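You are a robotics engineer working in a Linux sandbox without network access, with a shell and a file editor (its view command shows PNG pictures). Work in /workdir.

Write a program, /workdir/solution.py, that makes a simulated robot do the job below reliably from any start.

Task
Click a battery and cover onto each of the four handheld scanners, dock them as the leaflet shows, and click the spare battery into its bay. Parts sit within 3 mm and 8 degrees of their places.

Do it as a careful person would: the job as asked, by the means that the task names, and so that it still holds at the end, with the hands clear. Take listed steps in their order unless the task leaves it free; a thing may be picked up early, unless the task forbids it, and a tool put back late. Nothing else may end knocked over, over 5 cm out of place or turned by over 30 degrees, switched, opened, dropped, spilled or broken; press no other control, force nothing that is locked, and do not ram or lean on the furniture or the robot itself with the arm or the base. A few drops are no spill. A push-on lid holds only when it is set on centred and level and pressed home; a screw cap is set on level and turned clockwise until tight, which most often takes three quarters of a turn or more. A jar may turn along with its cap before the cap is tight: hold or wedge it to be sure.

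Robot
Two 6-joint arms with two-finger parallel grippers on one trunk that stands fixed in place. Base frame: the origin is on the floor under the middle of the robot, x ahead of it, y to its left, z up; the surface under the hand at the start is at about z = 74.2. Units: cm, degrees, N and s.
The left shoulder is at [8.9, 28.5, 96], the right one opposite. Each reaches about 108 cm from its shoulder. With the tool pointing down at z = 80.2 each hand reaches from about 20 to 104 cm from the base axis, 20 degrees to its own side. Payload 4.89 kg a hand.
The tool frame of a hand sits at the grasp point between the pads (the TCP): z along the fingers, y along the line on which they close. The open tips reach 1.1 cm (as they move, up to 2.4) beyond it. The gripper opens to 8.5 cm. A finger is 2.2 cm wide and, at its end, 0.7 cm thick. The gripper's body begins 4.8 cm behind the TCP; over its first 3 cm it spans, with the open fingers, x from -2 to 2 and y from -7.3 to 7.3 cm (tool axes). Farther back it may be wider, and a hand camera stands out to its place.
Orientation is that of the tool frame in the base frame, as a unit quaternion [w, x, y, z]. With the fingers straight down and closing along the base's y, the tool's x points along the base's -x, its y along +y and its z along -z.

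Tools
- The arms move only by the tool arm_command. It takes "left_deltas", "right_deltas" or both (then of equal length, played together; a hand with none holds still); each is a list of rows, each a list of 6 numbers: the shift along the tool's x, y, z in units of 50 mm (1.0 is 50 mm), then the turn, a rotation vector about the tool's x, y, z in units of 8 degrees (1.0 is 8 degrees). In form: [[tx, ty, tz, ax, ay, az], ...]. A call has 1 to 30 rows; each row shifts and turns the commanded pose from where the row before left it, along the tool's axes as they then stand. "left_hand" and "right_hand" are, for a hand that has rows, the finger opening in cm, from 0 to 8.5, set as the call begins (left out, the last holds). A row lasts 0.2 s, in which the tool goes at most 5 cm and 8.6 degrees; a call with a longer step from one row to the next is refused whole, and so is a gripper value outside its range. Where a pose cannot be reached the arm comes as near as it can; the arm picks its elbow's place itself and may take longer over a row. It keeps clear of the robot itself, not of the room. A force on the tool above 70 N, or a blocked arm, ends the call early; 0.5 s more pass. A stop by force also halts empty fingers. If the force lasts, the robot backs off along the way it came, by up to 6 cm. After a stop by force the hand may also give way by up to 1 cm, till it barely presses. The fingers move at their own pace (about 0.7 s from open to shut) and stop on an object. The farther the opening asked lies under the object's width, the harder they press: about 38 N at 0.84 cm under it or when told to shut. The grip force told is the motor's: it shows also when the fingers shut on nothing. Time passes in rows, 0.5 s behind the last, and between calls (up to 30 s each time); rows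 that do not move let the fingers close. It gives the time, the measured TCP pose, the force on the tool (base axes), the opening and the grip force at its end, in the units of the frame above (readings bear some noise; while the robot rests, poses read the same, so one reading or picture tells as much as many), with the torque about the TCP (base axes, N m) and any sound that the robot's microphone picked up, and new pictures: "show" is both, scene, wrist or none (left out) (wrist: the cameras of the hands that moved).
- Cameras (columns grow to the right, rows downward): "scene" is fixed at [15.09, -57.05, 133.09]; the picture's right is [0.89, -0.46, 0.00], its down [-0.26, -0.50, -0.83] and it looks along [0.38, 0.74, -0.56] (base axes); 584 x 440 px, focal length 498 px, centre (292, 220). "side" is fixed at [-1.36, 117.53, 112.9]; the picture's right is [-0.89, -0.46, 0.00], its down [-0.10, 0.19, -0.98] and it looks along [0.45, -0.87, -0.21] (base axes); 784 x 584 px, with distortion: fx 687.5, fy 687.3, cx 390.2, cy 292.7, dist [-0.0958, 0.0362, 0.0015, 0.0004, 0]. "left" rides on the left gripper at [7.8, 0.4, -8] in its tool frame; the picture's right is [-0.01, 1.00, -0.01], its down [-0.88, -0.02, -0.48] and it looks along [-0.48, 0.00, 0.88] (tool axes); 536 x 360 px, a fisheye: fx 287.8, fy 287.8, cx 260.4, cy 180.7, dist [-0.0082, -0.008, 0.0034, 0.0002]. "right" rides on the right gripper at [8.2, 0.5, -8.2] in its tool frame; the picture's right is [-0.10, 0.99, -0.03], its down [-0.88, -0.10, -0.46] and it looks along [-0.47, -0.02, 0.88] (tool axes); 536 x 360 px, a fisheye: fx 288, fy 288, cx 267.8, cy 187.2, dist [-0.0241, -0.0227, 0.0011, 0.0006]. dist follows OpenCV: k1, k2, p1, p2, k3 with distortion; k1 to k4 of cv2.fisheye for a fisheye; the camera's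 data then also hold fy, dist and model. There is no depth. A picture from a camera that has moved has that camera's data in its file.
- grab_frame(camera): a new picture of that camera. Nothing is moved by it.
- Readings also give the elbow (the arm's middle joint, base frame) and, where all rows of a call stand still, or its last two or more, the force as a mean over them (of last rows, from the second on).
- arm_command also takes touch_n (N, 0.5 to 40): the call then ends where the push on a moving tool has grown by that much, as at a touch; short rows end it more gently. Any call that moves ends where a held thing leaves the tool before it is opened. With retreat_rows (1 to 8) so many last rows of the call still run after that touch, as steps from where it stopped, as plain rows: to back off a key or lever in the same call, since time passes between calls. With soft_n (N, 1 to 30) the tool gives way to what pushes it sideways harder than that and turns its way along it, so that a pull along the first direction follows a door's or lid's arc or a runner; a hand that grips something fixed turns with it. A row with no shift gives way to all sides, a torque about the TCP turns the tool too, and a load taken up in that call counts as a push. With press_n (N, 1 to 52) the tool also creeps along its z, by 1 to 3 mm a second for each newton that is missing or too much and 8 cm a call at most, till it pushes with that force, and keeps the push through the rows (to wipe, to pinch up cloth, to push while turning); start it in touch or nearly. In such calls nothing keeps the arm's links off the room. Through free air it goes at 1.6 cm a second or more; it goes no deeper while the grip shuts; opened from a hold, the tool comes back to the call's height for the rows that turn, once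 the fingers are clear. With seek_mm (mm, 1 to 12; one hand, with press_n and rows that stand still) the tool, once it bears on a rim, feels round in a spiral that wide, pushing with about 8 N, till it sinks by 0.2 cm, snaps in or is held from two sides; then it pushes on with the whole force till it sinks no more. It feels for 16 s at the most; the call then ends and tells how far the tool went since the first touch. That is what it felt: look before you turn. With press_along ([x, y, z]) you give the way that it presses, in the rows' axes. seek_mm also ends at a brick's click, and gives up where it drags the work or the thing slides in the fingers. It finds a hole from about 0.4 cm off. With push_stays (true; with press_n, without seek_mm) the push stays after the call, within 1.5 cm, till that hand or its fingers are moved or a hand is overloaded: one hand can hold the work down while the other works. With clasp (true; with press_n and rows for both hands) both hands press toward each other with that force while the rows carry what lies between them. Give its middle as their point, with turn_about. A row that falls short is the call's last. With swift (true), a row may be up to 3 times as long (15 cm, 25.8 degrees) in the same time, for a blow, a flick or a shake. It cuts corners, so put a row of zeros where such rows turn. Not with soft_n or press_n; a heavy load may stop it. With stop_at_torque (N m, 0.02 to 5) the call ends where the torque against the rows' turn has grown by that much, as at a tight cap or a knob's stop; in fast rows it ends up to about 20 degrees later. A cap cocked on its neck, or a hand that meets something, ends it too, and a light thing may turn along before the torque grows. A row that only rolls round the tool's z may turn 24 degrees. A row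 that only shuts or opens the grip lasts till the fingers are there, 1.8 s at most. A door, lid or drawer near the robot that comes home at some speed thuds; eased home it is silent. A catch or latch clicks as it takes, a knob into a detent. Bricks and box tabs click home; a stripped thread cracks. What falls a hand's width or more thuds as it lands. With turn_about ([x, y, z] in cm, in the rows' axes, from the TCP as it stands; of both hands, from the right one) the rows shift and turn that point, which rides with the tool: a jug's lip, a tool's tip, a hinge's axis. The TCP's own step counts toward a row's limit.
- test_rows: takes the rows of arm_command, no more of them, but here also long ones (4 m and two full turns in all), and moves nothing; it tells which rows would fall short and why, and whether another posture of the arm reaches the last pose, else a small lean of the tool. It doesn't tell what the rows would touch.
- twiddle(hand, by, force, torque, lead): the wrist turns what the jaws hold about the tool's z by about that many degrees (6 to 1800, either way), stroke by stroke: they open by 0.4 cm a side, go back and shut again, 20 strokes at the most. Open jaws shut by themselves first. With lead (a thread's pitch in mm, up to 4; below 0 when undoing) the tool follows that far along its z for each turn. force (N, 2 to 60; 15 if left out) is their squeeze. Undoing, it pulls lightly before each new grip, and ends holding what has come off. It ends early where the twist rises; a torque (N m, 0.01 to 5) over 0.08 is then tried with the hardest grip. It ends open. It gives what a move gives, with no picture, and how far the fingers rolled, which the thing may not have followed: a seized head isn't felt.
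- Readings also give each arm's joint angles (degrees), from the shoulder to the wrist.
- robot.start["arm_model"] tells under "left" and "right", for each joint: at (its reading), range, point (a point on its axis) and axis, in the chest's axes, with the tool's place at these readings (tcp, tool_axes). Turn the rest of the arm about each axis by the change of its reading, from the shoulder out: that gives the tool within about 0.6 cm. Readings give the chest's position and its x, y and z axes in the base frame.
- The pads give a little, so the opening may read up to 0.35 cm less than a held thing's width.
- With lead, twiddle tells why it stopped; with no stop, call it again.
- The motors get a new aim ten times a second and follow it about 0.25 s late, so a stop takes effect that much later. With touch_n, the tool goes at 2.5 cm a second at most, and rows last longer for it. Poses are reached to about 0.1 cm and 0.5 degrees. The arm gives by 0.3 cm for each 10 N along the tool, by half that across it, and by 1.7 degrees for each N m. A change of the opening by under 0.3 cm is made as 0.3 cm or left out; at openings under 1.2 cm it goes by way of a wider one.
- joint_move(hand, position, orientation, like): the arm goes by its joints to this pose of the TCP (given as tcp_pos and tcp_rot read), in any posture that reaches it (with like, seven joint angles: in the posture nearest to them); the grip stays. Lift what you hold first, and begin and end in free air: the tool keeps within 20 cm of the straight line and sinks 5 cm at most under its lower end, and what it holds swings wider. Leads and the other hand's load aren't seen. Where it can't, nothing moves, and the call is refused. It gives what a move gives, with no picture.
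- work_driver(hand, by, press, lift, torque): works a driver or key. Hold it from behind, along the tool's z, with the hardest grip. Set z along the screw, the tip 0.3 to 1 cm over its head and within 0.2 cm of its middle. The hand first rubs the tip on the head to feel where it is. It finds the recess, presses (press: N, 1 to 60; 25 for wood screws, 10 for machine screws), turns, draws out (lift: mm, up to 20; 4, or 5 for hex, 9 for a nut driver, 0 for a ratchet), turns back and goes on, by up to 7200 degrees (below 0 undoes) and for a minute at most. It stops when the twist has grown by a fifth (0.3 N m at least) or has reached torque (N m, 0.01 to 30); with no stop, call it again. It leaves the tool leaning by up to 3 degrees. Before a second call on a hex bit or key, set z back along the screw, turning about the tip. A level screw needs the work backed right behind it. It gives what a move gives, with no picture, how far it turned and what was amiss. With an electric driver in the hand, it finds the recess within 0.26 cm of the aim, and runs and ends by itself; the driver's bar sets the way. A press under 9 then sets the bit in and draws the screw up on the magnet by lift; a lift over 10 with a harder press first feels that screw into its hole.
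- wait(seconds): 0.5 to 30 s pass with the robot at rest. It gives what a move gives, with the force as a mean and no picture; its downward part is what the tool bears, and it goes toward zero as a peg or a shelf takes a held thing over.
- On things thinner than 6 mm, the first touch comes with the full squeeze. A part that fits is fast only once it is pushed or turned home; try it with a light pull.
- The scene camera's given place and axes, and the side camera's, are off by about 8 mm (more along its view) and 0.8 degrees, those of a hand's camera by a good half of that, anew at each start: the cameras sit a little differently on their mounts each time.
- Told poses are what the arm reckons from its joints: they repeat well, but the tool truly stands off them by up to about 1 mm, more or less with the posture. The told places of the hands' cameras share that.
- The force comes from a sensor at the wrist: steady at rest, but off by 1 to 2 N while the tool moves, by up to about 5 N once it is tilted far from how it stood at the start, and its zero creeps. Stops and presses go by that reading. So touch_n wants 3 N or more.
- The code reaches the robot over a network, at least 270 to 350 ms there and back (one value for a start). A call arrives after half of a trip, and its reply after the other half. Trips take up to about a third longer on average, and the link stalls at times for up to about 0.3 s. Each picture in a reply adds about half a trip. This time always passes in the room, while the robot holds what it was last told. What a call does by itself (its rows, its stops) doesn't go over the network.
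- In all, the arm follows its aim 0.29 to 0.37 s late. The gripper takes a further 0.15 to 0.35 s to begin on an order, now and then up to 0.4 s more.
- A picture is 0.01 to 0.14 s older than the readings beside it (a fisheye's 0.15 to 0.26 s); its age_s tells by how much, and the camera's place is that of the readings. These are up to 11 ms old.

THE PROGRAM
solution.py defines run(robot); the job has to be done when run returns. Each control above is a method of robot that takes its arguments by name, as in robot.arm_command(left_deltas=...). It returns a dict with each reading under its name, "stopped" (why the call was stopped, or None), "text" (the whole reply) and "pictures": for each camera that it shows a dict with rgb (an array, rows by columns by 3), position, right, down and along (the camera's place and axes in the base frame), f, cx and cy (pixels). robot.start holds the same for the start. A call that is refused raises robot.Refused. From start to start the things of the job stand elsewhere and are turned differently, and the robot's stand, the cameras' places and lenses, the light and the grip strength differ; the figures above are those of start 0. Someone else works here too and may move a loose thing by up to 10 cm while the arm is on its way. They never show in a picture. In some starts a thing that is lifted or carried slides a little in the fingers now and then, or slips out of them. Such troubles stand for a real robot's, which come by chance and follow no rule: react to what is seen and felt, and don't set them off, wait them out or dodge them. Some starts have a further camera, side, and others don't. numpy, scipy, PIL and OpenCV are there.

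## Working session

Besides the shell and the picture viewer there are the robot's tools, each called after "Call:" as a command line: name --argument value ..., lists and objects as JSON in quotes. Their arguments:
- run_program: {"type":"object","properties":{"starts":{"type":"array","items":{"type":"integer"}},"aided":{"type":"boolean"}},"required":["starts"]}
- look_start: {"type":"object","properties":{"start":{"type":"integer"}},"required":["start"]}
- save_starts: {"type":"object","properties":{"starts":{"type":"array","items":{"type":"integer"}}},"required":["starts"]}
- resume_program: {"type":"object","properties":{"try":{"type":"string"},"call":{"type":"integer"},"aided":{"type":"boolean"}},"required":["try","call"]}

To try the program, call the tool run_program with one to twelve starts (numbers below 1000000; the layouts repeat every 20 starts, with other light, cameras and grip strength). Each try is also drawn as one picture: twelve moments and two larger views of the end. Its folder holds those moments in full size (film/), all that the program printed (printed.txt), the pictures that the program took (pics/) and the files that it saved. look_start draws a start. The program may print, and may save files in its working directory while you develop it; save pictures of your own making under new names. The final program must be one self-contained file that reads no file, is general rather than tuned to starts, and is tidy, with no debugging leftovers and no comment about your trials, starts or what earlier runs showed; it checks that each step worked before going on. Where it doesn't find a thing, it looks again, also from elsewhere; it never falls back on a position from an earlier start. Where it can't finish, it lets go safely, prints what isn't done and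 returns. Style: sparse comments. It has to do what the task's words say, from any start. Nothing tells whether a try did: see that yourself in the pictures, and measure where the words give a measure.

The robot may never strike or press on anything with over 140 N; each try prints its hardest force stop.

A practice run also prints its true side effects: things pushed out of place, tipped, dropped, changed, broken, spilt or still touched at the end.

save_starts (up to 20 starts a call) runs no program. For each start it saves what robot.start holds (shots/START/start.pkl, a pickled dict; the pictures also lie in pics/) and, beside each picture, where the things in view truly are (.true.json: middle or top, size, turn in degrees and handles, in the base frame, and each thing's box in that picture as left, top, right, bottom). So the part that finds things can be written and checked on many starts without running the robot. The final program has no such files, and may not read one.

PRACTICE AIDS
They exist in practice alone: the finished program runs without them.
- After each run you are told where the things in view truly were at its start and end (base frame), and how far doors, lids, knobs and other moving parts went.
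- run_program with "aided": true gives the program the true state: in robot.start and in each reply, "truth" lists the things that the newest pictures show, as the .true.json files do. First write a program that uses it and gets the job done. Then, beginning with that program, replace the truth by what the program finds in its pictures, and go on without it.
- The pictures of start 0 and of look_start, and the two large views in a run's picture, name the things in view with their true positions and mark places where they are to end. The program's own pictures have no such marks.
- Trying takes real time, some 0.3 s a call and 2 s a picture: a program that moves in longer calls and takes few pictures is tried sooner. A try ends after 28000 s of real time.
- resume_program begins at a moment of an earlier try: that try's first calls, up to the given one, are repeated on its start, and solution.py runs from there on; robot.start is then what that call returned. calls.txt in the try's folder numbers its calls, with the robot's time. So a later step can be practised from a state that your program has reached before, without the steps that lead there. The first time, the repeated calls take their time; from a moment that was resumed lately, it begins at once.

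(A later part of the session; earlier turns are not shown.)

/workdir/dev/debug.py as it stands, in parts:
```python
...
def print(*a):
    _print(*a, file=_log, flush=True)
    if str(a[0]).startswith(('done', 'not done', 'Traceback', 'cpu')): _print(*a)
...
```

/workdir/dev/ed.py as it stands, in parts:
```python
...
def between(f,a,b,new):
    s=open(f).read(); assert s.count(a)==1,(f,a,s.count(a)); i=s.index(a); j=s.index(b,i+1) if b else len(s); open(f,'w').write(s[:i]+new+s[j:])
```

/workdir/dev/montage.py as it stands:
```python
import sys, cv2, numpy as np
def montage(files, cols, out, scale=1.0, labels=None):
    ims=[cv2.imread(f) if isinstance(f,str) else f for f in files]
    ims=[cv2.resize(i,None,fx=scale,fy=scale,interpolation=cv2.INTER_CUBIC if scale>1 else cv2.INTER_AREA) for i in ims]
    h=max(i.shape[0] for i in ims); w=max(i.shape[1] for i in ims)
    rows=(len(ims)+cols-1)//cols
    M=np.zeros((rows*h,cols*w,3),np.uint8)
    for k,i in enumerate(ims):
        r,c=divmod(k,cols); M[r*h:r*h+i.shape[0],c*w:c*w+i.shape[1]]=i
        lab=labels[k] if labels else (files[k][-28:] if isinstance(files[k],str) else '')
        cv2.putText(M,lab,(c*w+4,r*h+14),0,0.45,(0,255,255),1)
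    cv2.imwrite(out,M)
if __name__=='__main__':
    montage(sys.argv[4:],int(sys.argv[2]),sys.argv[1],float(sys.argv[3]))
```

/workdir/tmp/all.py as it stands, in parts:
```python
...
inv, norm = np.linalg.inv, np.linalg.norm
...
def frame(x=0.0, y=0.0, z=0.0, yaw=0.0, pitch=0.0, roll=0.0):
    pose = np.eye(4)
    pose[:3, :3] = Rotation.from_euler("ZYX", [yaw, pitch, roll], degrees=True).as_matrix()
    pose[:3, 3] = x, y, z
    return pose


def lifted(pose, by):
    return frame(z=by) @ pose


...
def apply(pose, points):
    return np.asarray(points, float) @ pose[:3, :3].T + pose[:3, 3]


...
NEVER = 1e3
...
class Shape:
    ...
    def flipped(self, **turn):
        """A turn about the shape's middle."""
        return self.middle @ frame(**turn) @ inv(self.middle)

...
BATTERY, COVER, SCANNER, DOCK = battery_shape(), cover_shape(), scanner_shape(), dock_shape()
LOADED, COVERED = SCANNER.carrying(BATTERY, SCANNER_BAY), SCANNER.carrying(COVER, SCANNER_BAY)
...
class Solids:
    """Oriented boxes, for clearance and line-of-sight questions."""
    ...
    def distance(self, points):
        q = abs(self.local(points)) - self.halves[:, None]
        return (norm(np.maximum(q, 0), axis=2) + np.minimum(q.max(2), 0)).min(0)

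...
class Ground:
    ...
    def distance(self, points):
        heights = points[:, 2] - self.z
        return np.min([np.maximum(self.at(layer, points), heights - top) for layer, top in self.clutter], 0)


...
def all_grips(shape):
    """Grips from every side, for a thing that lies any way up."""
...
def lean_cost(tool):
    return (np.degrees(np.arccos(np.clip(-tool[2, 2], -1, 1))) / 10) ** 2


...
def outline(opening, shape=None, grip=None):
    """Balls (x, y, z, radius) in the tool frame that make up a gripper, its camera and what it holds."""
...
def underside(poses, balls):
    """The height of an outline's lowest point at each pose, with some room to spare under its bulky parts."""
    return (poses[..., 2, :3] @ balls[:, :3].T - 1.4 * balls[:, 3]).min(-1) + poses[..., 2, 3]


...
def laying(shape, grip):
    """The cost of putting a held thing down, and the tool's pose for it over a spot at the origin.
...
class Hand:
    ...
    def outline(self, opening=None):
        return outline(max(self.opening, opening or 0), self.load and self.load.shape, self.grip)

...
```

```bash
cd /workdir/dev && cat src/3b_trace.py src/4_arm.py
```

```text
# ---------------------------------------------------------------- finding what has fallen

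class Traces:
    """Where a view shows the colours of a lost thing that nothing known accounts for, mapped on the bench."""

    def __init__(self, view, scene, thing, centre, radius, scale):
        self.eye, self.scale = view.pose[:3, 3], scale
        self.grid = grid = level_grid(centre, radius, scale, scene.bench)
        colour, seen = view.colours(grid)
        inlays = [(t.pose, t.shape.inlays) for t in scene.all(SCANNER) if not t.lost]
        entries = Solids(scene.blockers(thing) + inlays).entries(self.eye, grid.reshape(-1, 3))
        share, block = entries.min(0).reshape(seen.shape), entries.argmin(0).reshape(seen.shape)
        self.heights = self.eye[2] + share * (scene.bench - self.eye[2])
        plain = scene.ground.at(scene.ground.plain, grid)
        surface = np.where(share < 1, block + 2, plain)
        bench = seen & (surface == 1)
        like, unlike = self.sort(colour, np.median(colour[bench], 0) if bench.any() else 255 * np.ones(3), thing.shape)
        usual = np.zeros_like(like)
        for k in np.unique(surface[seen]):
            usual[surface == k] = np.median(like[seen & (surface == k)])
        fresh = np.maximum(like - cv2.dilate(usual, np.ones((3, 3))), 0) * np.where(plain | (share < 1), 1, 0.1)
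        self.evidence = (fresh * (self.heights < scene.bench + 6) - 1.5 * unlike) * seen

    def sort(self, colour, bench_colour, shape):
        """How surely each colour is the shape's, and how surely it is not."""
        def purity(c, tint):
            return c @ tint / (c.mean(-1) + 12)

        def closed(layer, width):
            return cv2.morphologyEx(layer.astype(np.float32), cv2.MORPH_CLOSE, np.ones((int(width * self.scale) | 1,) * 2))

        yellow, teal = (ramp(purity(colour, tint) - max(purity(bench_colour, tint), 0), 0.12, 0.3) for tint in (YELLOW, TEAL))
        light = np.maximum(closed(colour @ BRIGHT, 9), 0.7 * bench_colour @ BRIGHT)
        shade = colour @ BRIGHT / light + np.maximum(yellow, teal)
        if shape.kind is BATTERY:
            return closed(yellow, 1), 1 - closed(yellow, 1)
        dark, pale = ramp(shade, 0.8, 0.4), ramp(shade, 0.6, 0.8)
        if shape.kind is COVER:
            return dark, pale
        return np.maximum(closed(teal, 6), 0.3 * dark), 1 - closed(np.maximum(closed(teal, 6), 1 - pale), 1.5)

    def at(self, points):
        """The evidence for points in space; none where they would be hidden."""
        way = points - self.eye
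        hits = self.eye[:2] + way[..., :2] * ((self.grid[0, 0, 2] - self.eye[2]) / way[..., 2:])
        x, y = np.moveaxis(np.rint((hits - self.grid[0, 0, :2]) * self.scale).astype(int), -1, 0).clip(0, len(self.grid) - 1)
        return self.evidence[y, x] * (points[..., 2] > self.heights[y, x] - 0.7)

    def peaks(self, shape):
        """The strengths and places of the blots of evidence."""
        blots = cv2.GaussianBlur(np.maximum(self.evidence, 0), (0, 0), 0.4 * shape.size[0] * self.scale)
        tops = (blots > 0.15) & (blots == cv2.dilate(blots, np.ones((7, 7))))
        return [(strength, point + 1.5 * unit(self.eye - point)) for strength, point in zip(blots[tops], self.grid[tops])]


def tumble(views, scene, thing, point):
    """Rough poses, any way up, in which a thing would rest near a point and account for the traces."""
    shape, count, random = thing.shape, 240, np.random.default_rng(0)
    traces = [Traces(view, scene, thing, point, 8 + shape.size[1] * 0.7, 3) for view in views]
    points, normals = shape.skin(shape.size[1] / 20 + 0.6)
    points = apply(inv(shape.middle), points)
    others = Solids([(t.pose, t.shape.blocks) for t in scene.things if t is scene.dock
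                     or not t.lost and norm(t.pose[:3, 3] - point) < 12 + shape.size[1] / 2])

    def merit(turns, places):
        axes = turns.as_matrix().transpose(0, 2, 1)
        world, facing = points @ axes + places[:, None], normals @ axes
        shown = sum((np.maximum((facing * unit(t.eye - world)).sum(2), 0) * t.at(world)).sum(1) for t in traces)
        gap = np.minimum(others.distance(world.reshape(-1, 3)).reshape(count, -1), world[..., 2] - scene.bench).min(1)
        return (shown / len(traces) / shape.size[:2].prod() - 0.3 * np.maximum(abs(gap - 0.1) - 0.2, 0)
                - 0.01 * (places[:, 2] - scene.bench))

    angles = random.uniform(-180, 180, (count, 3))
    angles[::2, 1:] = 180 * np.rint(angles[::2, 1:] / 180)
    turns = Rotation.from_euler("ZYX", angles, degrees=True)
    places = np.r_[point[:2], scene.bench + 2] + random.normal(0, (2, 2, 1), (count, 3))
    merits = merit(turns, places)
    for spread in np.geomspace(1, 0.08, 70):
        stride = spread * random.normal(size=(count, 6)) * (random.random((count, 6)) < 0.5)
        new_turns = Rotation.from_rotvec(stride[:, 3:] * 0.5) * turns
        new_places = places + stride[:, :3] * (1.6, 1.6, 1)
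        new_merits = merit(new_turns, new_places)
        better = new_merits > merits
        turns = Rotation.from_quat(np.where(better[:, None], new_turns.as_quat(), turns.as_quat()))
        places[better], merits[better] = new_places[better], new_merits[better]
    kept = []
    for k in np.argsort(-merits)[:60]:
        pose = twist(np.r_[places[k], turns[k].as_rotvec()])
        if all(apart(pose, other) > 1 or abs(np.diag(pose.T[:3, :3] @ other[:3, :3])).min() < 0.95 for _, other in kept):
            kept.append((merits[k], pose))
    return [(m, pose @ inv(shape.middle)) for m, pose in kept[:6]]


def leads(views, scene, thing, radius):
    """Places, the likeliest first, at which the views show something like a lost thing."""
    found = []
    for view in views:
        centre = thing.pose[:3, 3] if radius else view.pose[:3, 3]
        found += Traces(view, scene, thing, centre, radius or 40, 2).peaks(thing.shape)
        found += [(merit, pose[:3, 3]) for merit, pose in scene.search([view], thing.shape, centre, radius or 40, thing)[:1]]
    return [point for _, point in sorted(found, key=lambda f: 0.012 * norm((f[1] - thing.pose[:3, 3])[:2]) - f[0])]


def trace(views, scene, thing, point):
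    """Find how a thing lies near a point, whichever way up; False if it is not there."""
    shape, spans, every = thing.shape, np.array([1, 1, 1, 0.3, 0.3, 0.3]), list(range(6))

    def settled(pose, windows):
        for stage in (windows[:-3], windows[-3:]):
            pose, support, found = refine(views, shape, pose, every, spans, scene.blockers(thing, shape, pose), stage)
        return (support - 0.42) * sum(e.weight.sum() for e in found) * scene.has_room(shape, pose, thing), support, pose

    roughs = [pose for _, pose in tumble(views, scene, thing, point)]
    roughs += [pose for _, pose in scene.search(views[:1], shape, point, 4 + shape.size[1], thing)[:1]]
    flips = [shape.flipped(pitch=pitch, yaw=yaw) for pitch in (0, 180) for yaw in (0, 180)[:2 - shape.symmetric]]
    fits = [settled(rough @ flip, (14, 11, 8, 6, 4, 3, 2)) for rough in roughs for flip in flips]
    best = max(fits, key=lambda f: f[0])[2]
    fits += [settled(best @ flip, (6, 4, 3, 2, 2)) for flip in flips]
    merit, support, pose = max(fits, key=lambda f: f[0])
    if support < 0.55 or merit < 15:
        return False
    thing.astray = pose[2, 2] < np.cos(np.radians(4)) or pose[2, 3] > scene.bench + 0.4
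    scene.put(thing, pose if thing.astray else frame(*pose[:2, 3], scene.bench, heading(pose)))
    for k, seat in enumerate(scene.dock.pose @ seat for seat in DOCKED):
        if shape is COVERED and apart(pose, seat) < 1.2 and norm(turn_between(pose, seat)) < 10:
            thing.pocket, thing.astray, thing.upright = k, False, False
    return True


# ---------------------------------------------------------------- the arms

STILL = [[0.0] * 6] * 3
FLOOR = 5.2  # a hand that stays this far over the bench clears all that lies on it


class Grip:
    """A way to hold a thing: the tool's pose in the thing's frame, and the fingers' play before they shut."""

    def __init__(self, tool, width, play, cost=0.0):
        self.tool, self.width, self.play, self.cost = tool, width, play, cost
        self.opening = min(width + play, 8.5)
        self.free = (1, 2, 3, 0, 5) if abs(tool[0, 1]) > 0.7 else (0, 2, 4, 1, 5)
        self.by_end = tool[1, 2] < -0.8 and tool[1, 3] > 4
        tips = apply(tool, [(x, 0, tip_depth(width)) for x in (-1.1, 1.1)])
        self.from_top = tool[2, 2] < -0.8 and tips[:, 2].min() > 0.1


def top_grips(shape, shifts=(0,), leans=(0, 12, -12, 28, -28), depths=((0.35, 0, 0),)):
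    """Grips across the width or the length; a depth is the tips' height, their lead and a cost."""
    yaws = (90, -90) if shape is SCANNER else (90, -90, 0, 180)
    for yaw, shift, lean, (height, lead, cost), play in itertools.product(yaws, shifts, leans, depths, (1.8, 0.9)):
        width, slant = shape.size[0 if yaw % 180 else 1], 1.1 * np.sin(np.radians(lean))
        tips = frame(0, shift, height + abs(slant), yaw) @ DOWN @ frame(lead * slant, pitch=lean)
        cost += 0.3 * abs(shift) + 0.7 * (play < 1) + 1.5 * (yaw % 180 == 0)
        yield Grip(tips @ frame(z=-tip_depth(width)), width, play, cost)


def all_grips(shape):
    """Grips from every side, for a thing that lies any way up."""
    shifts, most = ((0, -2.2, 1.6, -4.5), 45) if shape is SCANNER else ((0,), 90)
    depths = ((0.35, 1, 0), (0.35, 0, 1.5), (0.7, 0.5, 3), (0.35, -1, 6))[:3 if shape is SCANNER else 4]
    for grip in top_grips(shape, shifts, range(-most, most + 1, 15), depths):
        yield grip
        yield Grip(shape.flipped(pitch=180) @ grip.tool, grip.width, grip.play, grip.cost)


def lean_cost(tool):
    return (np.degrees(np.arccos(np.clip(-tool[2, 2], -1, 1))) / 10) ** 2


GRIPS = {BATTERY: [*top_grips(BATTERY)], COVER: [*top_grips(COVER)], SCANNER: [*top_grips(SCANNER, (0, -2.2, 1.6))]}
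END_GRIPS = [Grip(frame(0, 5.8, 0.93, roll=90) @ frame(yaw=-90, pitch=-lean) @ frame(z=-0.4, yaw=yaw), 5.6, 1.0,
                  abs(lean - 12) / 12 + yaw / 60) for yaw in (0, 180) for lean in (12, 0, 26, -14)]
PRODS = [Grip(frame(0, 7.35, 1.88 + max(-lean, 0) / 60, roll=90) @ frame(yaw=-90, pitch=-lean)
              @ frame(-1.1, 0, 1 - tip_depth(0), yaw), 0, 0, abs(lean - 12) / 12 + yaw / 60)
         for yaw in (0, 180) for lean in (12, 0, 26, -14)]


@functools.lru_cache(maxsize=500)
def outline(opening, shape=None, grip=None):
    """Balls (x, y, z, radius) in the tool frame that make up a gripper, its camera and what it holds."""
    tip, inner = tip_depth(opening), opening / 2
    balls = [(x, s * (inner + t * (0.7 + 0.5 * h)), tip - h, 0) for s, t, h, x in itertools.product(
        (-1, 1), (0, 1), (0, 0.7, 1.5, 2.3, 3.1, 4), (-1.1, -0.4, 0.4, 1.1))]
    span = max(4.4, inner + 1.2)
    balls += [(0, y, z, 2) for y in np.linspace(-span, span, 7) for z in (-6.4, -8.5)]
    balls += [(0, 0, z, 4.2) for z in (-11, -15, -18.5)] + [(8.3, 0, -8.5, 2.8), (5, 0, -11, 2)]
    balls += [(-4.7, y, z, 1) for y in (-1, 1) for z in (-9, -11.5, -14)]
    for centre, half in shape.blocks if shape else ():
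        points = centre + half * list(itertools.product((-1, 0, 1), np.linspace(-1, 1, 7), (-1, 1)))
        balls += [(*p, 0) for p in apply(inv(grip.tool), points)]
    return np.array(balls)


@functools.lru_cache(maxsize=500)
def compatible(grip, other):
    """Whether two hands can hold the same thing by these grips."""
    points, radii = outline(8)[:, :3], outline(8)[:, 3]
    return (cdist(apply(grip.tool, points), apply(other.tool, points)) - radii - radii[:, None]).min() > 0.8


def underside(poses, balls):
    """The height of an outline's lowest point at each pose, with some room to spare under its bulky parts."""
    return (poses[..., 2, :3] @ balls[:, :3].T - 1.4 * balls[:, 3]).min(-1) + poses[..., 2, 3]


LEANS = np.array([DOWN @ frame(pitch=lean) for lean in range(-32, 62)])


def laying(shape, grip):
    """The cost of putting a held thing down, and the tool's pose for it over a spot at the origin.

    It is cheapest to leave it the right way up; on its side it is half way there.
    """
    poses = LEANS @ inv(grip.tool) @ shape.middle
    low = np.minimum(underside(LEANS, outline(grip.width, shape, grip)), underside(LEANS, outline(grip.width)) - 0.15)
    axis = abs(poses[:, 2, :3]).argmax(1)
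    fall = poses[:, 2, 3] - low - shape.size[axis] / 2
    costs = np.where(axis == 2, 50 * (poses[:, 2, 2] < 0) + 8 * fall, 25 + 8 * axis + 100 * fall)
    k = np.argmin(costs + NEVER * (axis < 2) * (shape.kind is SCANNER))
    return costs[k], frame(*-poses[k, :2, 3], -low[k]) @ LEANS[k]


class Space:
    """What a hand has to keep clear of."""

    def __init__(self, scene, *without, extra=(), balls=None, floor=-1.0):
        self.ground, self.floor, self.balls = scene.ground, scene.bench + floor, balls
        placed = scene.placed(*without, *(t for t in scene.things if t.held)) + list(extra)
        self.solids = Solids(placed + self.ground.fixtures) if self.ground else None

    def clearance(self, balls):
        """The least clearance of each set of balls."""
        points, radii = balls[..., :3].reshape(-1, 3), balls[..., 3].ravel()
        gap = points[:, 2] - self.floor - 1.5 * (radii > 0)
        if self.ground:
            gap = np.minimum(gap, np.minimum(self.solids.distance(points), self.ground.distance(points)))
        if self.balls is not None:
            gap = np.minimum(gap, (cdist(points, self.balls[:, :3]) - self.balls[:, 3]).min(1))
        return (gap - radii).reshape(balls.shape[:-1]).min(-1)


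class Hand:
    """One arm: where it reaches, how it moves, and what it holds."""

    def __init__(self, robot, name):
        self.robot, self.name, self.side = robot, name, 1 if name == "left" else -1
        self.base = np.add(robot.start["chest position"], robot.start["arm_model"][name]["point"][0])
        self.park = frame(42, 55 * self.side, 108) @ DOWN
        self.mount_error = np.zeros(6)
        self.load = self.grip = None
        self.clicked, self.fumbles = False, 0
        self.read(robot.start)
        self.camera = inv(self.pose) @ camera_pose(robot.start["pictures"][name])

    def read(self, reply):
        w, x, y, z = reply[self.name + "_tcp_rot"]
        self.pose = frame(*reply[self.name + "_tcp_pos"])
        self.pose[:3, :3] = Rotation.from_quat([x, y, z, w]).as_matrix()
        self.opening = reply[self.name + "_opening"]
        self.force = np.array(reply.get(self.name + "_mean force", reply[self.name + "_wrist_force"]))
        self.clicked = self.clicked or "snap" in str(reply.get("heard"))
        if self.load:
            self.load.pose = self.pose @ inv(self.grip.tool)

    def hold(self, thing, grip):
        self.load, self.grip, thing.held = thing, grip, True
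        thing.pose = self.pose @ inv(grip.tool)

    def forget_load(self):
        self.load.held, self.fumbles = False, 0
        self.load = self.grip = None

    def wrist(self, position, axis):
        """The wrist's three joints behind a tool, the tool's x at zero roll, and the normal of the arm's plane."""
        last = position - 24.2 * axis
        dx, dy, _ = np.moveaxis(last - self.base, -1, 0)
        azimuth = np.arctan2(dy, dx) + self.side * np.arcsin(np.minimum(13.4 / np.hypot(dx, dy), 1))
        normal = np.stack([np.sin(azimuth), -np.cos(azimuth), 0 * azimuth], -1)
        link = unit(np.cross(normal, axis))
        return np.stack([last - 10 * link - 12.7 * self.side * normal, last - 10 * link, last], -2), -link, normal

    def roll(self, poses):
        rest = self.wrist(poses[..., :3, 3], poses[..., :3, 2])[1]
        return np.arctan2(-(rest * poses[..., :3, 1]).sum(-1), (rest * poses[..., :3, 0]).sum(-1))

    def leeway(self, poses):
        """How far (about cm) poses lie within the arm's reach; below zero they lie outside."""
        joints, _, normal = self.wrist(poses[..., :3, 3], poses[..., :3, 2])
        stretch = norm(joints[..., 0, :] - self.base, axis=-1)
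        aligned = abs((normal * poses[..., :3, 2]).sum(-1))
        turn = np.degrees(abs(self.roll(poses)))
        return np.min([81.3 - stretch, stretch - 24, (174 - turn) / 6, (0.95 - aligned) * 30], 0)

    def balls(self, poses, local):
        """The balls of an outline and of the wrist, at each of the poses."""
        points = np.einsum("pij,nj->pni", poses[:, :3, :3], local[:, :3]) + poses[:, None, :3, 3]
        points = np.concatenate([points, self.wrist(poses[:, :3, 3], poses[:, :3, 2])[0]], 1)
        return np.dstack([points, np.broadcast_to(np.r_[local[:, 3], 6.5, 6.5, 6.5], points.shape[:2])])

    def outline(self, opening=None):
        return outline(max(self.opening, opening or 0), self.load and self.load.shape, self.grip)

    def line(self, a, b, step):
        """Poses from a (left out) to b, at most `step` cm apart, that keep the last joint within its range."""
        first, last = self.roll(a), self.roll(b)
        turn = np.degrees(abs(last - first) + norm(a[:3, 2] - b[:3, 2]))
        count = int(max(apart(a, b) / step, turn / 7.5)) + 1
        while True:
            t = np.linspace(0, 1, count + 1)[:, None]
            poses = np.tile(np.eye(4), (count + 1, 1, 1))
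            position, axis = a[:3, 3] * (1 - t) + b[:3, 3] * t, unit(a[:3, 2] * (1 - t) + b[:3, 2] * t)
            rest, roll = self.wrist(position, axis)[1], first * (1 - t) + last * t
            x = rest * np.cos(roll) + np.cross(axis, rest) * np.sin(roll)
            poses[:, :3] = np.stack([x, np.cross(axis, x), axis, position], -1)
            cosines = ((poses[1:, :3, :3] * poses[:-1, :3, :3]).sum((1, 2)) - 1) / 2
            if cosines.min() > np.cos(np.radians(8.3)) or count > 200:
                return list(poses[1:])
            count += 1 + count // 8

    def raised(self, pose, z):
        pose = frame(z=max(z - pose[2, 3], 0)) @ pose
        inward = frame(*1.5 * unit((self.base - pose[:3, 3]) * (1, 1, 0)))
        for _ in range(12):
            if self.leeway(pose) < 0.8:
                pose = inward @ pose
        return pose

    def route(self, goal, space, opening=None):
        """The corners of the shortest of a few plain ways to a pose that keeps clear of everything."""
        start, local = self.pose, self.outline(opening)
        heights = space.floor + np.array([12, 20, 29])
        exits = [[]] + [[self.raised(start, z)] for z in heights] + [[start @ frame(z=-10)]]
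        entries = [[]] + [[self.raised(goal, z)] for z in heights]
        entries += [[frame(10 * np.cos(a), 10 * np.sin(a), 1) @ goal] for a in np.arange(8) * np.pi / 4]
        home = [frame(48, 25 * self.side, heights[-1] + 2) @ DOWN]
        ways = [[start, *a, *via, *b, goal] for via in ([], home) for a in exits for b in entries]
        ends = space.clearance(self.balls(np.array([start, goal]), local)) - 0.15
        best = (-1.0, None)
        for way in sorted(ways, key=lambda w: sum(apart(a, b) + 2 for a, b in zip(w, w[1:]))):
            poses = np.array([p for a, b in zip(way, way[1:]) for p in self.line(a, b, 2.0)])
            if self.leeway(poses).min() < min(self.leeway(start), 0.0):
                continue
            gone = norm(poses[:, None, :3, 3] - [start[:3, 3], goal[:3, 3]], axis=-1)
            wanted = np.minimum((ends + 0.1 * gone).min(1), 1.6)
            spare = (space.clearance(self.balls(poses, local)) - wanted).min()
            if spare >= 0:
                return way[1:]
            best = max(best, (spare, way[1:]), key=lambda b: b[0])
        if best[1] is None:
            raise Trouble(f"the {self.name} hand finds no clear way")
        return best[1]

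    def send(self, rows, **how):
        """Play rows; tells whether a touch ended them. A blow or the loss of the load is a Trouble."""
        for k in range(0, len(rows), 30):
            try:
                reply = self.robot.arm_command(**{self.name + "_deltas": rows[k:k + 30]}, **how)
            except self.robot.Refused as refusal:
                raise Trouble(str(refusal))
            self.read(reply)
            if self.load and self.opening < self.grip.width - 0.6:
                thing = self.load
                self.forget_load()
                thing.lost = thing.astray = True
                raise Trouble(f"the {thing.shape.name} slipped out of the {self.name} hand")
            if reply["stopped"]:
                if "touch_n" in how and "as much as was asked" in reply["stopped"]:
                    return True
                raise Trouble(reply["stopped"])
        return False

    def move(self, *corners, opening=None, step=4.0, touch=None):
        """Go through poses in straight lines, halting briefly at each."""
        if self.leeway(corners[-1]) < min(self.leeway(self.pose), 0.0):
            raise Trouble(f"out of the {self.name} arm's reach")
        poses = [self.pose]
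        for corner in corners:
            poses += self.line(poses[-1], corner, step) + [corner]
        rows = [[*map(float, np.r_[(inv(a) @ b)[:3, 3] / 5, turn_between(a, b) / 8])] for a, b in zip(poses, poses[1:])]
        how = {} if opening is None else {self.name + "_hand": float(opening)}
        return self.send(rows, **how, **({"touch_n": touch} if touch else {}))

    def fingers(self, opening):
        self.send(STILL, **{self.name + "_hand": float(opening)})

    def nudge(self, shift):
        self.send([[*map(float, shift @ self.pose[:3, :3] / 15), 0.0, 0.0, 0.0]] * 3 + STILL)

    def push(self, lowest):
        """From a touch, press down ever harder until a click, giving way to side forces; then ease off."""
        rest, aim = self.force, self.pose[:3, 3].copy()
        for _ in range(9):
            felt = self.force - rest
            more = min(13, 61 - norm(felt))
            if self.clicked or more < 3 or self.pose[2, 3] < lowest:
                break
            shift = np.r_[0.024 * felt[:2], -0.036 * more]
            aim += shift
            self.nudge(shift)
        self.nudge(self.pose[:3, 3] - aim)

    def look(self):
        picture = self.robot.grab_frame(camera=self.name)["pictures"][self.name]
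        self.pose = camera_pose(picture) @ inv(self.camera)
        if self.load:
            self.load.pose = self.pose @ inv(self.grip.tool)
        return View(picture, self, self.pose, self.opening)
```

```bash
cd /workdir/dev && cat debug.py inject.py mk.sh ed.py sm.py off.py t26.py t28.py; ls ../runs | tail -12
```

```text
# ---- development instrumentation (not part of the final program)
import pickle, time, traceback
_log = open('log.txt', 'w'); _print = print
def print(*a):
    _print(*a, file=_log, flush=True)
    if str(a[0]).startswith(('done', 'not done', 'Traceback', 'cpu')): _print(*a)
np.set_printoptions(precision=2, suppress=True, linewidth=200)
_S = dict(n=0, truth=None, job=None, clock=0)
_N = {'charging dock': DOCK, 'handheld scanner': SCANNER, 'scanner battery': BATTERY, 'battery cover': COVER}
_SH = dict(BATTERY=BATTERY, COVER=COVER, SCANNER=SCANNER, DOCK=DOCK, LOADED=LOADED, COVERED=COVERED, STOCKED=STOCKED)
def _name(sh): return next((k for k, v in globals().items() if v is sh and k.isupper()), sh.name)
def _p(t): return f"{_name(t.shape)}({t.pose[0,3]:.1f},{t.pose[1,3]:.1f},{heading(t.pose):.0f})"
def _a(x):
    if isinstance(x, Thing): return _p(x)
    if isinstance(x, Hand): return x.name
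    if isinstance(x, Shape): return _name(x)
    if isinstance(x, Grip): return f"grip(w{x.width},p{x.play},lean{10*lean_cost(x.tool)**.5:.0f},c{x.cost:.1f})"
    if isinstance(x, list): return '[' + ' '.join(map(_a, x)) + ']'
    return str(x) if isinstance(x, (int, float)) else '.'
def _err(t):
    c = apply(t.pose, (0, 0, {DOCK: 2.1, BATTERY: .65, COVER: .83, SCANNER: 1.1}[t.shape.kind]))
    T = [u for u in _S['truth'] or [] if _N.get(u['name']) is t.shape.kind]
    if not T: return ''
    u = min(T, key=lambda u: norm(c - u['centre'])); m = 180 if t.shape.symmetric else 360
    return f"err {c - u['centre']} yaw {(heading(t.pose) - u['yaw'] + m / 2) % m - m / 2:.1f} tilt {u.get('tilt')}"
class _Robot:
    def __init__(s, r): s.r = r; s.start = r.start; s.calls = 0
    def __getattr__(s, k):
        f = getattr(s.r, k)
        def g(**kw):
            o = f(**kw); s.calls += 1
            if o.get('truth'): _S['truth'] = o['truth']
            if 'clock' in o: _S['clock'] = o['clock']
            if k == 'grab_frame': _S['pic'] = o['pictures'][kw['camera']]
            elif kw.get('touch_n') and (o['stopped'] or o.get('heard')) or o['stopped'] or o.get('heard', 'snap') != 'snap':
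                h = 'left' if 'left_deltas' in kw else 'right'
                print(f"      #{s.calls} touch_n={kw.get('touch_n')} z={o[h+'_tcp_pos'][2]} F={o[h+'_wrist_force']} op={o[h+'_opening']} heard={o.get('heard')}", '' if 'as much as was asked' in str(o['stopped']) else o['stopped'])
            return o
        return g
def _wrap(cls, name, after=None):
    f = getattr(cls, name)
    def g(self, *a, **k):
        if not after: print(f"[{_S['clock']:.0f}s #{_S['r'].calls}] {name}", *map(_a, a))
        r = f(self, *a, **k)
        if after: after(self, r, *a)
        return r
    setattr(cls, name, g)
for _n in 'survey hunt pick set_down relocate insert pass_on dock press_home overview inspect retrieve circle straighten shove'.split():
    if hasattr(Job, _n): _wrap(Job, _n)
def _look(h, v):
    _S['n'] += 1; j = _S['job']; v.number = _S['n']
    d = dict(_S['pic']); d.update(tcp=h.pose, opening=h.opening, hand=h.name, truth=_S['truth'], mount=h.mount_error, call=_S['r'].calls,
        things=[(_name(t.shape), t.pose, t.held, t.lost, t.pocket) for t in j.scene.things], grip=h.grip and h.grip.tool, astray=[t.astray for t in j.scene.things],
        cams={g.name: g.camera for g in j.hands}, mounts={g.name: g.mount_error for g in j.hands})
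    pickle.dump(d, open(f"v{_S['n']:03d}.pkl", 'wb'))
    if j.scene.ground and j.scene.ground is not _S.get('g'):
        _S['g'] = j.scene.ground; pickle.dump(j.scene.ground.__dict__, open('ground.pkl', 'wb'))
_wrap(Hand, 'look', _look)
_wrap(Hand, 'nudge', lambda h, r, *a: print(f"      #{_S['r'].calls} nudge", h.pose[:3, 3], h.force, h.clicked))
_fit = fit
def fit(*a, **k):
    r = _fit(*a, **k); _S['fit0'] = _S.get('fit'); _S['fit'] = r[1:]; return r
def _conf(s, r, t, v): _S.get('quiet') or print(f"    v{_S['n']} confirm {_p(t)} {r} sup {_S['fit'][0]:.2f} shown {_S['fit'][1]:.2f}", _err(t))
_wrap(Scene, 'confirm', _conf)
_wrap(Scene, 'find', lambda s, r, t, *a: print(f"    v{_S['n']} FIND {_p(t)} {r}", _err(t)))
_wrap(Scene, 'search', lambda s, r, v, sh, *a: a and print(f"    v{_S['n']} search {_name(sh)}", [(round(float(m), 2), *p[:2, 3].round(1).tolist(), round(heading(p))) for m, p in r[:3]]))
_trace = trace
def trace(views, scene, t, point):
    r = _trace(views, scene, t, point)
    print(f"    TRACE v{views[0].number}-{_S['n']} at {point[0]:.1f},{point[1]:.1f} {r} {_p(t)} z {t.pose[2,3]-scene.bench:.1f} tilt {np.degrees(np.arccos(np.clip(t.pose[2,2],-1,1))):.0f}", _err(t)); return r
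_review = Scene.review
def _rv(s, v):
    _S['quiet'] = True; _review(s, v); _S['quiet'] = False
Scene.review = _rv
_cg = Job.check_grip
def _check(self, h, v, *a):
    g = h.grip
    try: return _cg(self, h, v, *a)
    finally:
        if h.load:
            d = g.tool @ inv(h.grip.tool)
            print(f"    v{_S['n']} grip {_name(h.load.shape)} shift {d[:3,3]} turn {turn_between(np.eye(4), d)} sup {_S['fit0'][0]:.2f}/{_S['fit'][0]:.2f} shown {_S['fit'][1]:.2f}", _err(h.load) if h.load.shape.kind is not SCANNER else '')
Job.check_grip = _check
_init = Job.__init__
def _ji(self, r): _S['job'] = self; _init(self, r)
Job.__init__ = _ji
_run = run
def run(robot):
    _S['r'] = r = _Robot(robot); r.Refused = robot.Refused; t = time.process_time()
    try: _run(r)
    except Exception: print(traceback.format_exc())
    print('tilts', [(t['centre'], t['tilt']) for t in _S['truth'] or [] if t['name'] == 'handheld scanner'])
    print('cpu', round(time.process_time() - t), 'calls', r.calls, 'pics', _S['n'], 'clock', _S['clock'])

# ---- injected drops (development only)
import random
_send = Hand.send
def _drop_send(h, rows, **how):
    rnd = _S.setdefault('rnd', random.Random(int(1e4 * abs(h.camera[0, 3] * 1e3 % 1))))
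    t = h.load
    if t and 'touch_n' not in how and len(rows) > 7 and _S.get('drops', 0) < DROPS and getattr(t, 'drops', 0) < 1 and rnd.random() < RATE[t.shape.kind.name]:
        k = rnd.randrange(2, len(rows)); _S['drops'] = _S.get('drops', 0) + 1; t.drops = 1
        _send(h, rows[:k], **how)
        if t.shape.kind is not SCANNER:
            j = _S['job']
            for _ in range(8):
                p = lifted(h.pose, rnd.uniform(1, 4)) @ frame(pitch=rnd.uniform(-45, 70), roll=rnd.uniform(-40, 40))
                if j.strain(h, h.line(h.pose, p, 2), h.outline(), j.airspace(h), 0.5) < NEVER:
                    h.move(p); break
        print(f"    DROP {_p(t)} z {t.pose[2,3]:.1f}")
        h.forget_load(); _send(h, STILL, **{h.name + '_hand': 8.5}); t.lost = t.astray = True
        raise Trouble('dropped on purpose')
    return _send(h, rows, **how)
Hand.send = _drop_send
DROPS = 9; RATE = dict(battery=0.6, cover=0.7, scanner=0.35)
cd /workdir/dev; export LC_ALL=C; if [ "$1" = final ]; then cat src/*.py > ../solution.py; else cat src/*.py debug.py $1 > ../solution.py; fi; python3 -c "import runpy; runpy.run_path('/workdir/solution.py')" && wc -l ../solution.py
S='src/3_scene.py'; J='src/5_job.py'; A='src/4_arm.py'; V='src/2_vision.py'; H='src/0_head.py'; P='src/1_shapes.py'
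T='src/3b_trace.py'
def sub(f,a,b,n=1):
    s=open(f).read(); assert s.count(a)>=1,(f,a); assert n!=1 or s.count(a)==1,(f,a,s.count(a)); open(f,'w').write(s.replace(a,b))
def between(f,a,b,new):
    s=open(f).read(); assert s.count(a)==1,(f,a,s.count(a)); i=s.index(a); j=s.index(b,i+1) if b else len(s); open(f,'w').write(s[:i]+new+s[j:])
import sys,glob,re
# compact story of runs: sm.py GLOB [max lines]
for d in sorted(glob.glob('../runs/'+sys.argv[1])):
    out=[]
    for l in open(d+'/log.txt'):
        l=l.rstrip()
        if l.startswith('    TRACE'):
            m=re.match(r'\s+TRACE (\S+) at (\S+) (\w)\w+ (\w+)\S+ z (\S+) tilt (\d+)(?: err \[(.*)\] yaw (\S+) tilt (\S+))?',l)
            e=max(abs(float(x)) for x in m[7].split()) if m[7] else -1
            out.append(f"T({m[1]} {m[4][:3]} t{m[6]}/{m[9]} e{e:.1f})" if m[3]=='T' else f"F({m[1]})")
        elif l.startswith('['):
            k=l.split('] ')[1].split()[0]
            if k in ('retrieve','set_down','relocate','press_home','shove'): out.append(k[:3])
            elif k in('insert','pass_on','dock'): out.append(k[0])
        elif not l.startswith((' ','tilts','cpu')): out.append('DROP' if 'purpose' in l else '<'+l[:44]+'>')
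    o=[]
    for x in out:
        if x.startswith('<') and x in o: x=x[:12]+'>'
        o.append(x)
    s=' '.join(o); n=int(sys.argv[2]) if len(sys.argv)>2 else 900
    print(d[8:],s[:n],'...' if len(s)>n else '','\n')
import sys,glob,pickle,json,re,types,time
sys.path.insert(0,'/workdir/dev')
src=''.join(open(f).read() for f in sorted(glob.glob('/workdir/dev/src/*.py')))
exec(compile(src,'/workdir/tmp/all.py','exec')); open('/workdir/tmp/all.py','w').write(src)
from montage import montage
np.set_printoptions(precision=2,suppress=True,linewidth=200)
NAMES={'charging dock':DOCK,'handheld scanner':SCANNER,'scanner battery':BATTERY,'battery cover':COVER}
class FakeHand:
    def __init__(s,n): s.name=n; s.mount_error=np.zeros(6); s.load=None
def survey_set(s):
    d=sorted(glob.glob(f'/workdir/runs/0??_start{s}'))
    d=[x for x in d if glob.glob(x+'/r6.pkl')][0]
    H={'l':FakeHand('left'),'r':FakeHand('right')}; V={}; T=[]
    for h in 'lr':
        for i in range(7):
            p=pickle.load(open(f'{d}/{h}{i}.pkl','rb')); V[h+str(i)]=View(p,H[h],p['tcp'],p['opening'])
            for t in p['truth']:
                if t['name'] in NAMES and not any(np.hypot(*(np.array(t['centre'][:2])-o['centre'][:2]))<1 for o in T): T.append(t)
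    bench=np.mean([t['centre'][2]-{DOCK:2.1,SCANNER:1.1,BATTERY:0.65,COVER:0.83}[NAMES[t['name']]] for t in T])
    return V,[(NAMES[t['name']],frame(*t['centre'][:2],bench,t['yaw'])) for t in T],bench,H
def yaw_err(a,b,shape):
    m=180 if shape.symmetric else 360
    return (heading(a)-heading(b)+m/2)%m-m/2
def draw(view,items,k=2,placed=(),gain=1.0):
    im=cv2.resize(np.clip(view.image[...,::-1]*gain,0,255).astype(np.uint8),None,fx=k,fy=k,interpolation=cv2.INTER_CUBIC)
    for shape,pose in items:
        e=Edges(view,shape,pose,view.solids(placed),0)
        if e.shown==0: continue
        o=e.offsets(2)
        for uv,d in zip(e.uv,o):
            c=(0,0,255) if not np.isfinite(d) else (0,255,0) if abs(d)<0.8+0.03*e.scale else (255,0,255)
            cv2.circle(im,tuple(np.rint(((uv+0.5)*k-0.5)*16).astype(int)),16,c,-1,cv2.LINE_AA,4)
    return im
def loadv(run,n):
    d=pickle.load(open(glob.glob(f'/workdir/runs/{run}/v{n:03d}.pkl')[0],'rb'))
    h=FakeHand(d['hand']); h.mount_error=d['mount']
    v=View(d,h,d['tcp'],d['opening']); sc=Scene()
    for nm,pose,held,lost,pocket in d['things']:
        t=Thing(globals().get(nm) or {x.name:x for x in WANTED}[nm],pose); t.held,t.lost,t.pocket=held,lost,pocket; sc.things.append(t)
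    g=glob.glob(f'/workdir/runs/{run}/ground.pkl')
    if g: sc.ground=Ground.__new__(Ground); sc.ground.__dict__.update(pickle.load(open(g[0],'rb')))
    if g:
        sc.bench,sc.calibrated=sc.ground.z,True
        if not hasattr(sc.ground,'plain'):
            sc.ground.plain=None; pickle.dump(sc.ground.__dict__,open(g[0],'wb'))
            k=next(k for k in range(13,70) if any(t.held for t in loadv(run,k)[1].things))-1; v0,s0=loadv(run,k); ov=[loadv(run,i)[0] for i in range(1,5)]
            M={}
            for i in range(k,k+25):
                try: w=loadv(run,i)[0]; M[w.hand.name]=w.hand.mount_error
                except IndexError: break
            for w in ov: w.hand.mount_error=M.get(w.hand.name,np.zeros(6))
            s0.ground=None; sc.ground=Ground(ov,s0); pickle.dump(sc.ground.__dict__,open(g[0],'wb'))
    v.truth=d['truth']; v.d=d
    return v,sc
from off import *
# evidence + tumble on saved cases:  run:n1,n2,..
def box(im,v,shape,pose,k,c):
    for ce,h in shape.blocks:
        P=np.array(list(itertools.product((-1,1),repeat=3))); uv=(v.project(apply(pose,ce+h*P))+.5)*k-.5
        for i in range(8):
            for j in range(i):
                if (P[i]!=P[j]).sum()==1: cv2.line(im,tuple((uv[i]*16).astype(int)),tuple((uv[j]*16).astype(int)),c,1,cv2.LINE_AA,4)
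def ev(t):
    e=t.evidence; im=np.dstack([np.clip(-e*80,0,255),np.clip(e*255,0,255),np.clip(e*255,0,255)]).astype(np.uint8)
    return cv2.resize(im.transpose(1,0,2)[::-1,::-1],(240,240),interpolation=cv2.INTER_NEAREST)
def around(v,im,p,k,r=120):
    u=((v.project(p)+.5)*k).astype(int)+r; im=cv2.copyMakeBorder(im,r,r,r,r,0); u=np.clip(u,r,np.array(im.shape[1::-1])-r); return im[u[1]-r:u[1]+r,u[0]-r:u[0]+r]
def desc(sh,p): return f"{apply(p,sh.middle[:3,3])} yaw {heading(p):.0f} tilt {np.degrees(np.arccos(np.clip(p[2,2],-1,1))):.0f}"
if __name__=='__main__':
  ims=[]
  for a in sys.argv[1:]:
    r,ns=a.split(':'); L=[loadv(r,int(n)) for n in ns.split(',')]; V=[v for v,s in L]; sc=L[0][1]; th=next(t for t in sc.things if t.lost)
    t=Traces(V[0],sc,th,th.pose[:3,3],24,2); pk=sorted(t.peaks(th.shape),key=lambda p:-p[0]); print(a,[(round(float(s),2),*p[:2].round().tolist()) for s,p in pk[:4]])
    u=min((u for u in V[0].truth if NAMES.get(u['name']) is th.shape.kind),key=lambda u:norm(u['centre'][:2]-pk[0][1][:2])); print('  truth',u['centre'],u['yaw'],u['tilt'])
    t0=time.time(); C=tumble(V,sc,th,pk[0][1]); print(f'  {time.time()-t0:.1f}s')
    for m,p in C[:3]: print('    ',round(m,2),desc(th.shape,p))
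    ims.append(ev(t)); ims.append(ev(Traces(V[-1],sc,th,pk[0][1],8+th.shape.size[1]*.7,3)))
    for v in (V*3)[:3]:
        k=2.6 if th.shape.kind is not SCANNER else 1.3; im=draw(v,[],k,gain=1.5); box(im,v,th.shape,C[0][1],k,(0,0,255)); ims.append(around(v,im,C[0][1][:3,3],k))
  montage(ims,5,'../tmp/m1.png',1,['']*len(ims))
from t26 import *
import off
ims=[]
for a in sys.argv[1:]:
    r,ns=a.split(':'); L=[loadv(r,int(n)) for n in ns.split(',')]; V=[v for v,s in L]; sc=L[0][1]; th=next(t for t in sc.things if t.lost)
    pt=leads(V[:1],sc,th,22)[0]
    u=min((u for u in V[0].truth if NAMES.get(u['name']) is th.shape.kind),key=lambda u:norm(u['centre'][:2]-pt[:2])); 
    t0=time.time(); ok=trace(V,sc,th,pt); print(a,ok,desc(th.shape,th.pose),'truth',u['centre'],u['yaw'],u['tilt'],f'{time.time()-t0:.1f}s')
024_start229
024_start230
024_start231
024_start233
025_start240
025_start242
025_start243
025_start244
025_start245
025_start246
025_start247
025_start250
```

```bash
cd /workdir/dev && cp -r src ../tmp/src_ctx6 && python3 - <<'E'
from ed import *
between(A,"    axis = abs(poses[:, 2, :3]).argmax(1)","    return costs[k]","""    upright = poses[:, 2, 2]
    axis = np.where(abs(upright) > 0.5, 2, abs(poses[:, 2, :2]).argmax(1))
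    fall = np.maximum(poses[:, 2, 3] - low - shape.size[axis] / 2, 0)
    sideways = 25 + 8 * axis + 60 * fall + 100 * abs(upright) + NEVER * (shape.kind is SCANNER)
    costs = np.where(axis == 2, 50 * (upright < 0) + 8 * fall, sideways)
    k = np.argmin(costs)
""")
E
cat > t30.py <<'E'
from off import *
for sh in (BATTERY,COVER,COVERED):
  for nm,pose in (('upside',sh.flipped(pitch=180)),('side',frame(z=sh.size[0]/2,pitch=90)@inv(sh.middle)),('end',frame(z=sh.size[1]/2,roll=90)@inv(sh.middle))):
    if sh is COVERED and nm=='upside': pose=lifted(pose,1.63)
    body=Solids([(pose,sh.blocks)]); R=[]
    for g in all_grips(sh.kind):
        tool,balls=pose@g.tool,outline(g.opening)
        if tool[2,2]>-0.45 or min(underside(tool,balls),underside(tool,outline(g.width)))<0.15 or (body.distance(apply(tool,balls[:,:3]))-balls[:,3]).min()<0.3: continue
        c,t=laying(sh,g); p=t@inv(g.tool)
        R.append((round(c+g.cost+.15*lean_cost(tool),1),round(c,1),g.width,round(np.degrees(np.arcsin(tool[2,0]))),round(np.degrees(np.arcsin(t[2,0]))),round(np.degrees(np.arccos(np.clip(p[2,2],-1,1))))))
    print(sh.name,nm,[tuple(map(float,r)) for r in sorted(set(R))[:3]])
E
OMP_NUM_THREADS=1 python3 t30.py; python3 sm.py '025_*' 700
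```

```text
battery upside [(27.9, 25.0, 5.6, -30.0, 60.0, 90.0), (28.6, 25.0, 5.6, -30.0, 60.0, 90.0), (29.4, 25.0, 5.6, -30.0, 60.0, 90.0)]
battery side [(2.9, 0.0, 5.6, -30.0, 60.0, 0.0), (3.6, 0.0, 5.6, -30.0, 60.0, 0.0), (4.4, 0.0, 5.6, -30.0, 60.0, 0.0)]
battery end [(1.4, 0.0, 3.6, -30.0, 60.0, 0.0), (2.1, 0.0, 3.6, -30.0, 60.0, 0.0), (2.9, 0.0, 3.6, -30.0, 60.0, 0.0)]
cover upside [(27.9, 25.0, 6.74, -30.0, 60.0, 90.0), (28.6, 25.0, 6.74, -30.0, 60.0, 90.0), (29.4, 25.0, 6.74, -30.0, 60.0, 90.0)]
cover side [(2.9, 0.0, 6.74, -30.0, 60.0, 0.0), (3.6, 0.0, 6.74, -30.0, 60.0, 0.0), (4.4, 0.0, 6.74, -30.0, 60.0, 0.0)]
cover end [(1.4, 0.0, 4.74, -30.0, 60.0, 0.0), (2.1, 0.0, 4.74, -30.0, 60.0, 0.0), (2.9, 0.0, 4.74, -30.0, 60.0, 0.0)]
scanner upside [(63.0, 63.0, 5.6, 0.0, 0.0, 180.0), (63.4, 63.0, 5.6, -15.0, -15.0, 180.0), (63.4, 63.0, 5.6, 15.0, 15.0, 180.0)]
scanner side []
scanner end [(3.0, 0.0, 5.6, -45.0, 45.0, 0.0), (3.5, 0.0, 5.6, -45.0, 45.0, 0.0), (3.7, 0.0, 5.6, -45.0, 45.0, 0.0)]
025_start240 i i i DROP T(v24-27 BAT t0/0 e0.1) i i i i DROP T(v39-42 COV t0/0 e0.1) i i DROP T(v48-51 COV t0/0 e0.1) i i p d DROP T(v61-64 COV t0/0 e0.1) p d p d p DROP T(v73-76 COV t0/0 e0.1) p d rel <no hand can take a scanner where it lies> rel <no hand can> rel <no hand can> rel <no hand can> rel <no hand can> rel <no hand can> rel <no hand can> rel <no hand can> rel <no hand can> rel <no hand can> rel <no hand can> rel <no hand can> rel <no hand can> rel <no hand can> <not done: 1 scanners to dock, 4 scanners to >  

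025_start242 i i i DROP T(v22-25 BAT t180/35 e10.1) ret i set i i pre i DROP T(v35-38 COV t0/0 e3.0) i i DROP T(v44-47 COV t0/0 e14.5) i i DROP F(v53-54) F(v55-56) T(v58-61 COV t24/0 e12.4) ret i i DROP F(v66-69) F(v70-73) F(v80-81) <a cover is nowhere to be seen> F(v83-86) T(v87-90 COV t93/0 e33.9) ret <the left hand missed the cover> F(v92-95) F(v96-99) F(v101-104) F(v106-109) F(v110-113) <a cover is > F(v119-122) F(v123-126) F(v128-131) F(v133-136) F(v141-144) <a cover is > F(v146-149) F(v150-153) F(v156-159) F(v164-165) F(v166-169) <a cover is > F(v171-174) F(v175-178) F(v185-188) F(v189-192) <a cover is > F(v194-197) F(v198-201) F(v203-206) F(v212-215) F(v216-219) <a cover is > F(v221-224) F(v225-22 ... 

025_start243 i <the right hand missed the battery> i DROP T(v21-24 BAT t0/0 e0.2) i i i DROP T(v33-36 BAT t179/180 e0.0) ret i set T(v38-41 BAT t179/135 e1.1) ret i set i pre i i DROP T(v51-54 COV t171/172 e0.0) ret i set i i rel <no hand can take a cover where it lies> rel <no hand can> rel <no hand can> rel <no hand can> rel <no hand can> rel <no hand can> rel <no hand can> rel <no hand can> rel <no hand can> rel <no hand can> rel <no hand can> rel <no hand can> rel <no hand can> rel <no hand can> <not done: 1 covers to fit, 4 scanners to doc>  

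025_start244 i DROP T(v16-19 BAT t179/23 e7.7) ret i set i DROP T(v22-25 BAT t178/180 e0.1) ret i set T(v27-30 BAT t178/180 e0.1) ret i set i DROP F(v33-36) <a battery is nowhere to be seen> F(v44-47) F(v54-57) <a battery i> F(v59-62) <a battery i> F(v70-73) <a battery i> F(v81-84) F(v91-94) <a battery i> F(v96-99) <a battery i> F(v107-110) <a battery i> F(v118-121) F(v128-131) <a battery i> <not done: 4 batteries to fit, 4 covers to fi>  

025_start245 i i i i DROP T(v25-28 BAT t108/108 e0.0) ret i set T(v30-33 BAT t0/0 e0.1) i i i i i DROP T(v48-51 COV t177/177 e0.1) ret i set rel <no hand can take a cover where it lies> rel <no hand can> rel <no hand can> rel <no hand can> rel <no hand can> rel <no hand can> rel <no hand can> rel <no hand can> rel <no hand can> rel <no hand can> rel <no hand can> rel <no hand can> <not done: 1 covers to fit, 4 scanners to doc>  

025_start246 i DROP T(v18-21 BAT t0/0 e0.1) i DROP T(v24-27 BAT t0/0 e0.1) i <the left hand missed the battery> i i i i DROP T(v44-47 COV t130/130 e0.1) ret i set T(v49-52 COV t0/0 e0.1) i i DROP F(v58-61) F(v62-65) F(v72-73) <a cover is nowhere to be seen> F(v75-78) F(v79-82) T(v89-92 COV t179/180 e0.1) ret i set i i DROP T(v98-101 COV t176/32 e7.0) ret i set T(v103-106 COV t180/132 e1.4) ret i set rel <no hand can take a cover where it lies> rel <no hand can> rel <no hand can> rel <no hand can> rel <no hand can> rel <no hand can> rel <no hand can> rel <no hand can> rel <no hand can> rel <no hand can> rel <no hand can> <not done: 2 covers to fit, 4 scanners to doc>  

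025_start247 i i i DROP T(v21-24 BAT t180/0 e10.1) ret i set i i i DROP T(v33-36 COV t0/0 e0.0) i i DROP T(v43-46 COV t0/0 e0.0) i i DROP T(v52-55 COV t179/180 e0.1) ret i set i DROP T(v58-61 COV t17/17 e0.0) ret i rel <no hand can take a cover where it lies> rel <no hand can> rel <no hand can> rel <no hand can> rel <no hand can> rel <no hand can> rel <no hand can> rel <no hand can> rel <no hand can> rel <no hand can> rel <no hand can> rel <no hand can> rel <no hand can> rel <no hand can> <not done: 1 covers to fit, 4 scanners to doc>  

025_start250 i DROP T(v17-20 BAT t6/6 e0.1) ret i i DROP T(v25-28 BAT t157/180 e0.4) ret i set T(v30-33 BAT t179/180 e0.0) ret i set i DROP T(v36-39 BAT t0/0 e5.4) i i i i i i DROP T(v57-60 COV t0/0 e3.5) i i rel <no hand can take a battery where it lies> rel <no hand can> rel <no hand can> rel <no hand can> rel <no hand can> rel <no hand can> rel <no hand can> rel <no hand can> rel <no hand can> rel <no hand can> rel <no hand can> rel <no hand can> rel <no hand can> rel <no hand can> <not done: 4 scanners to dock, 4 scanners to >  
```

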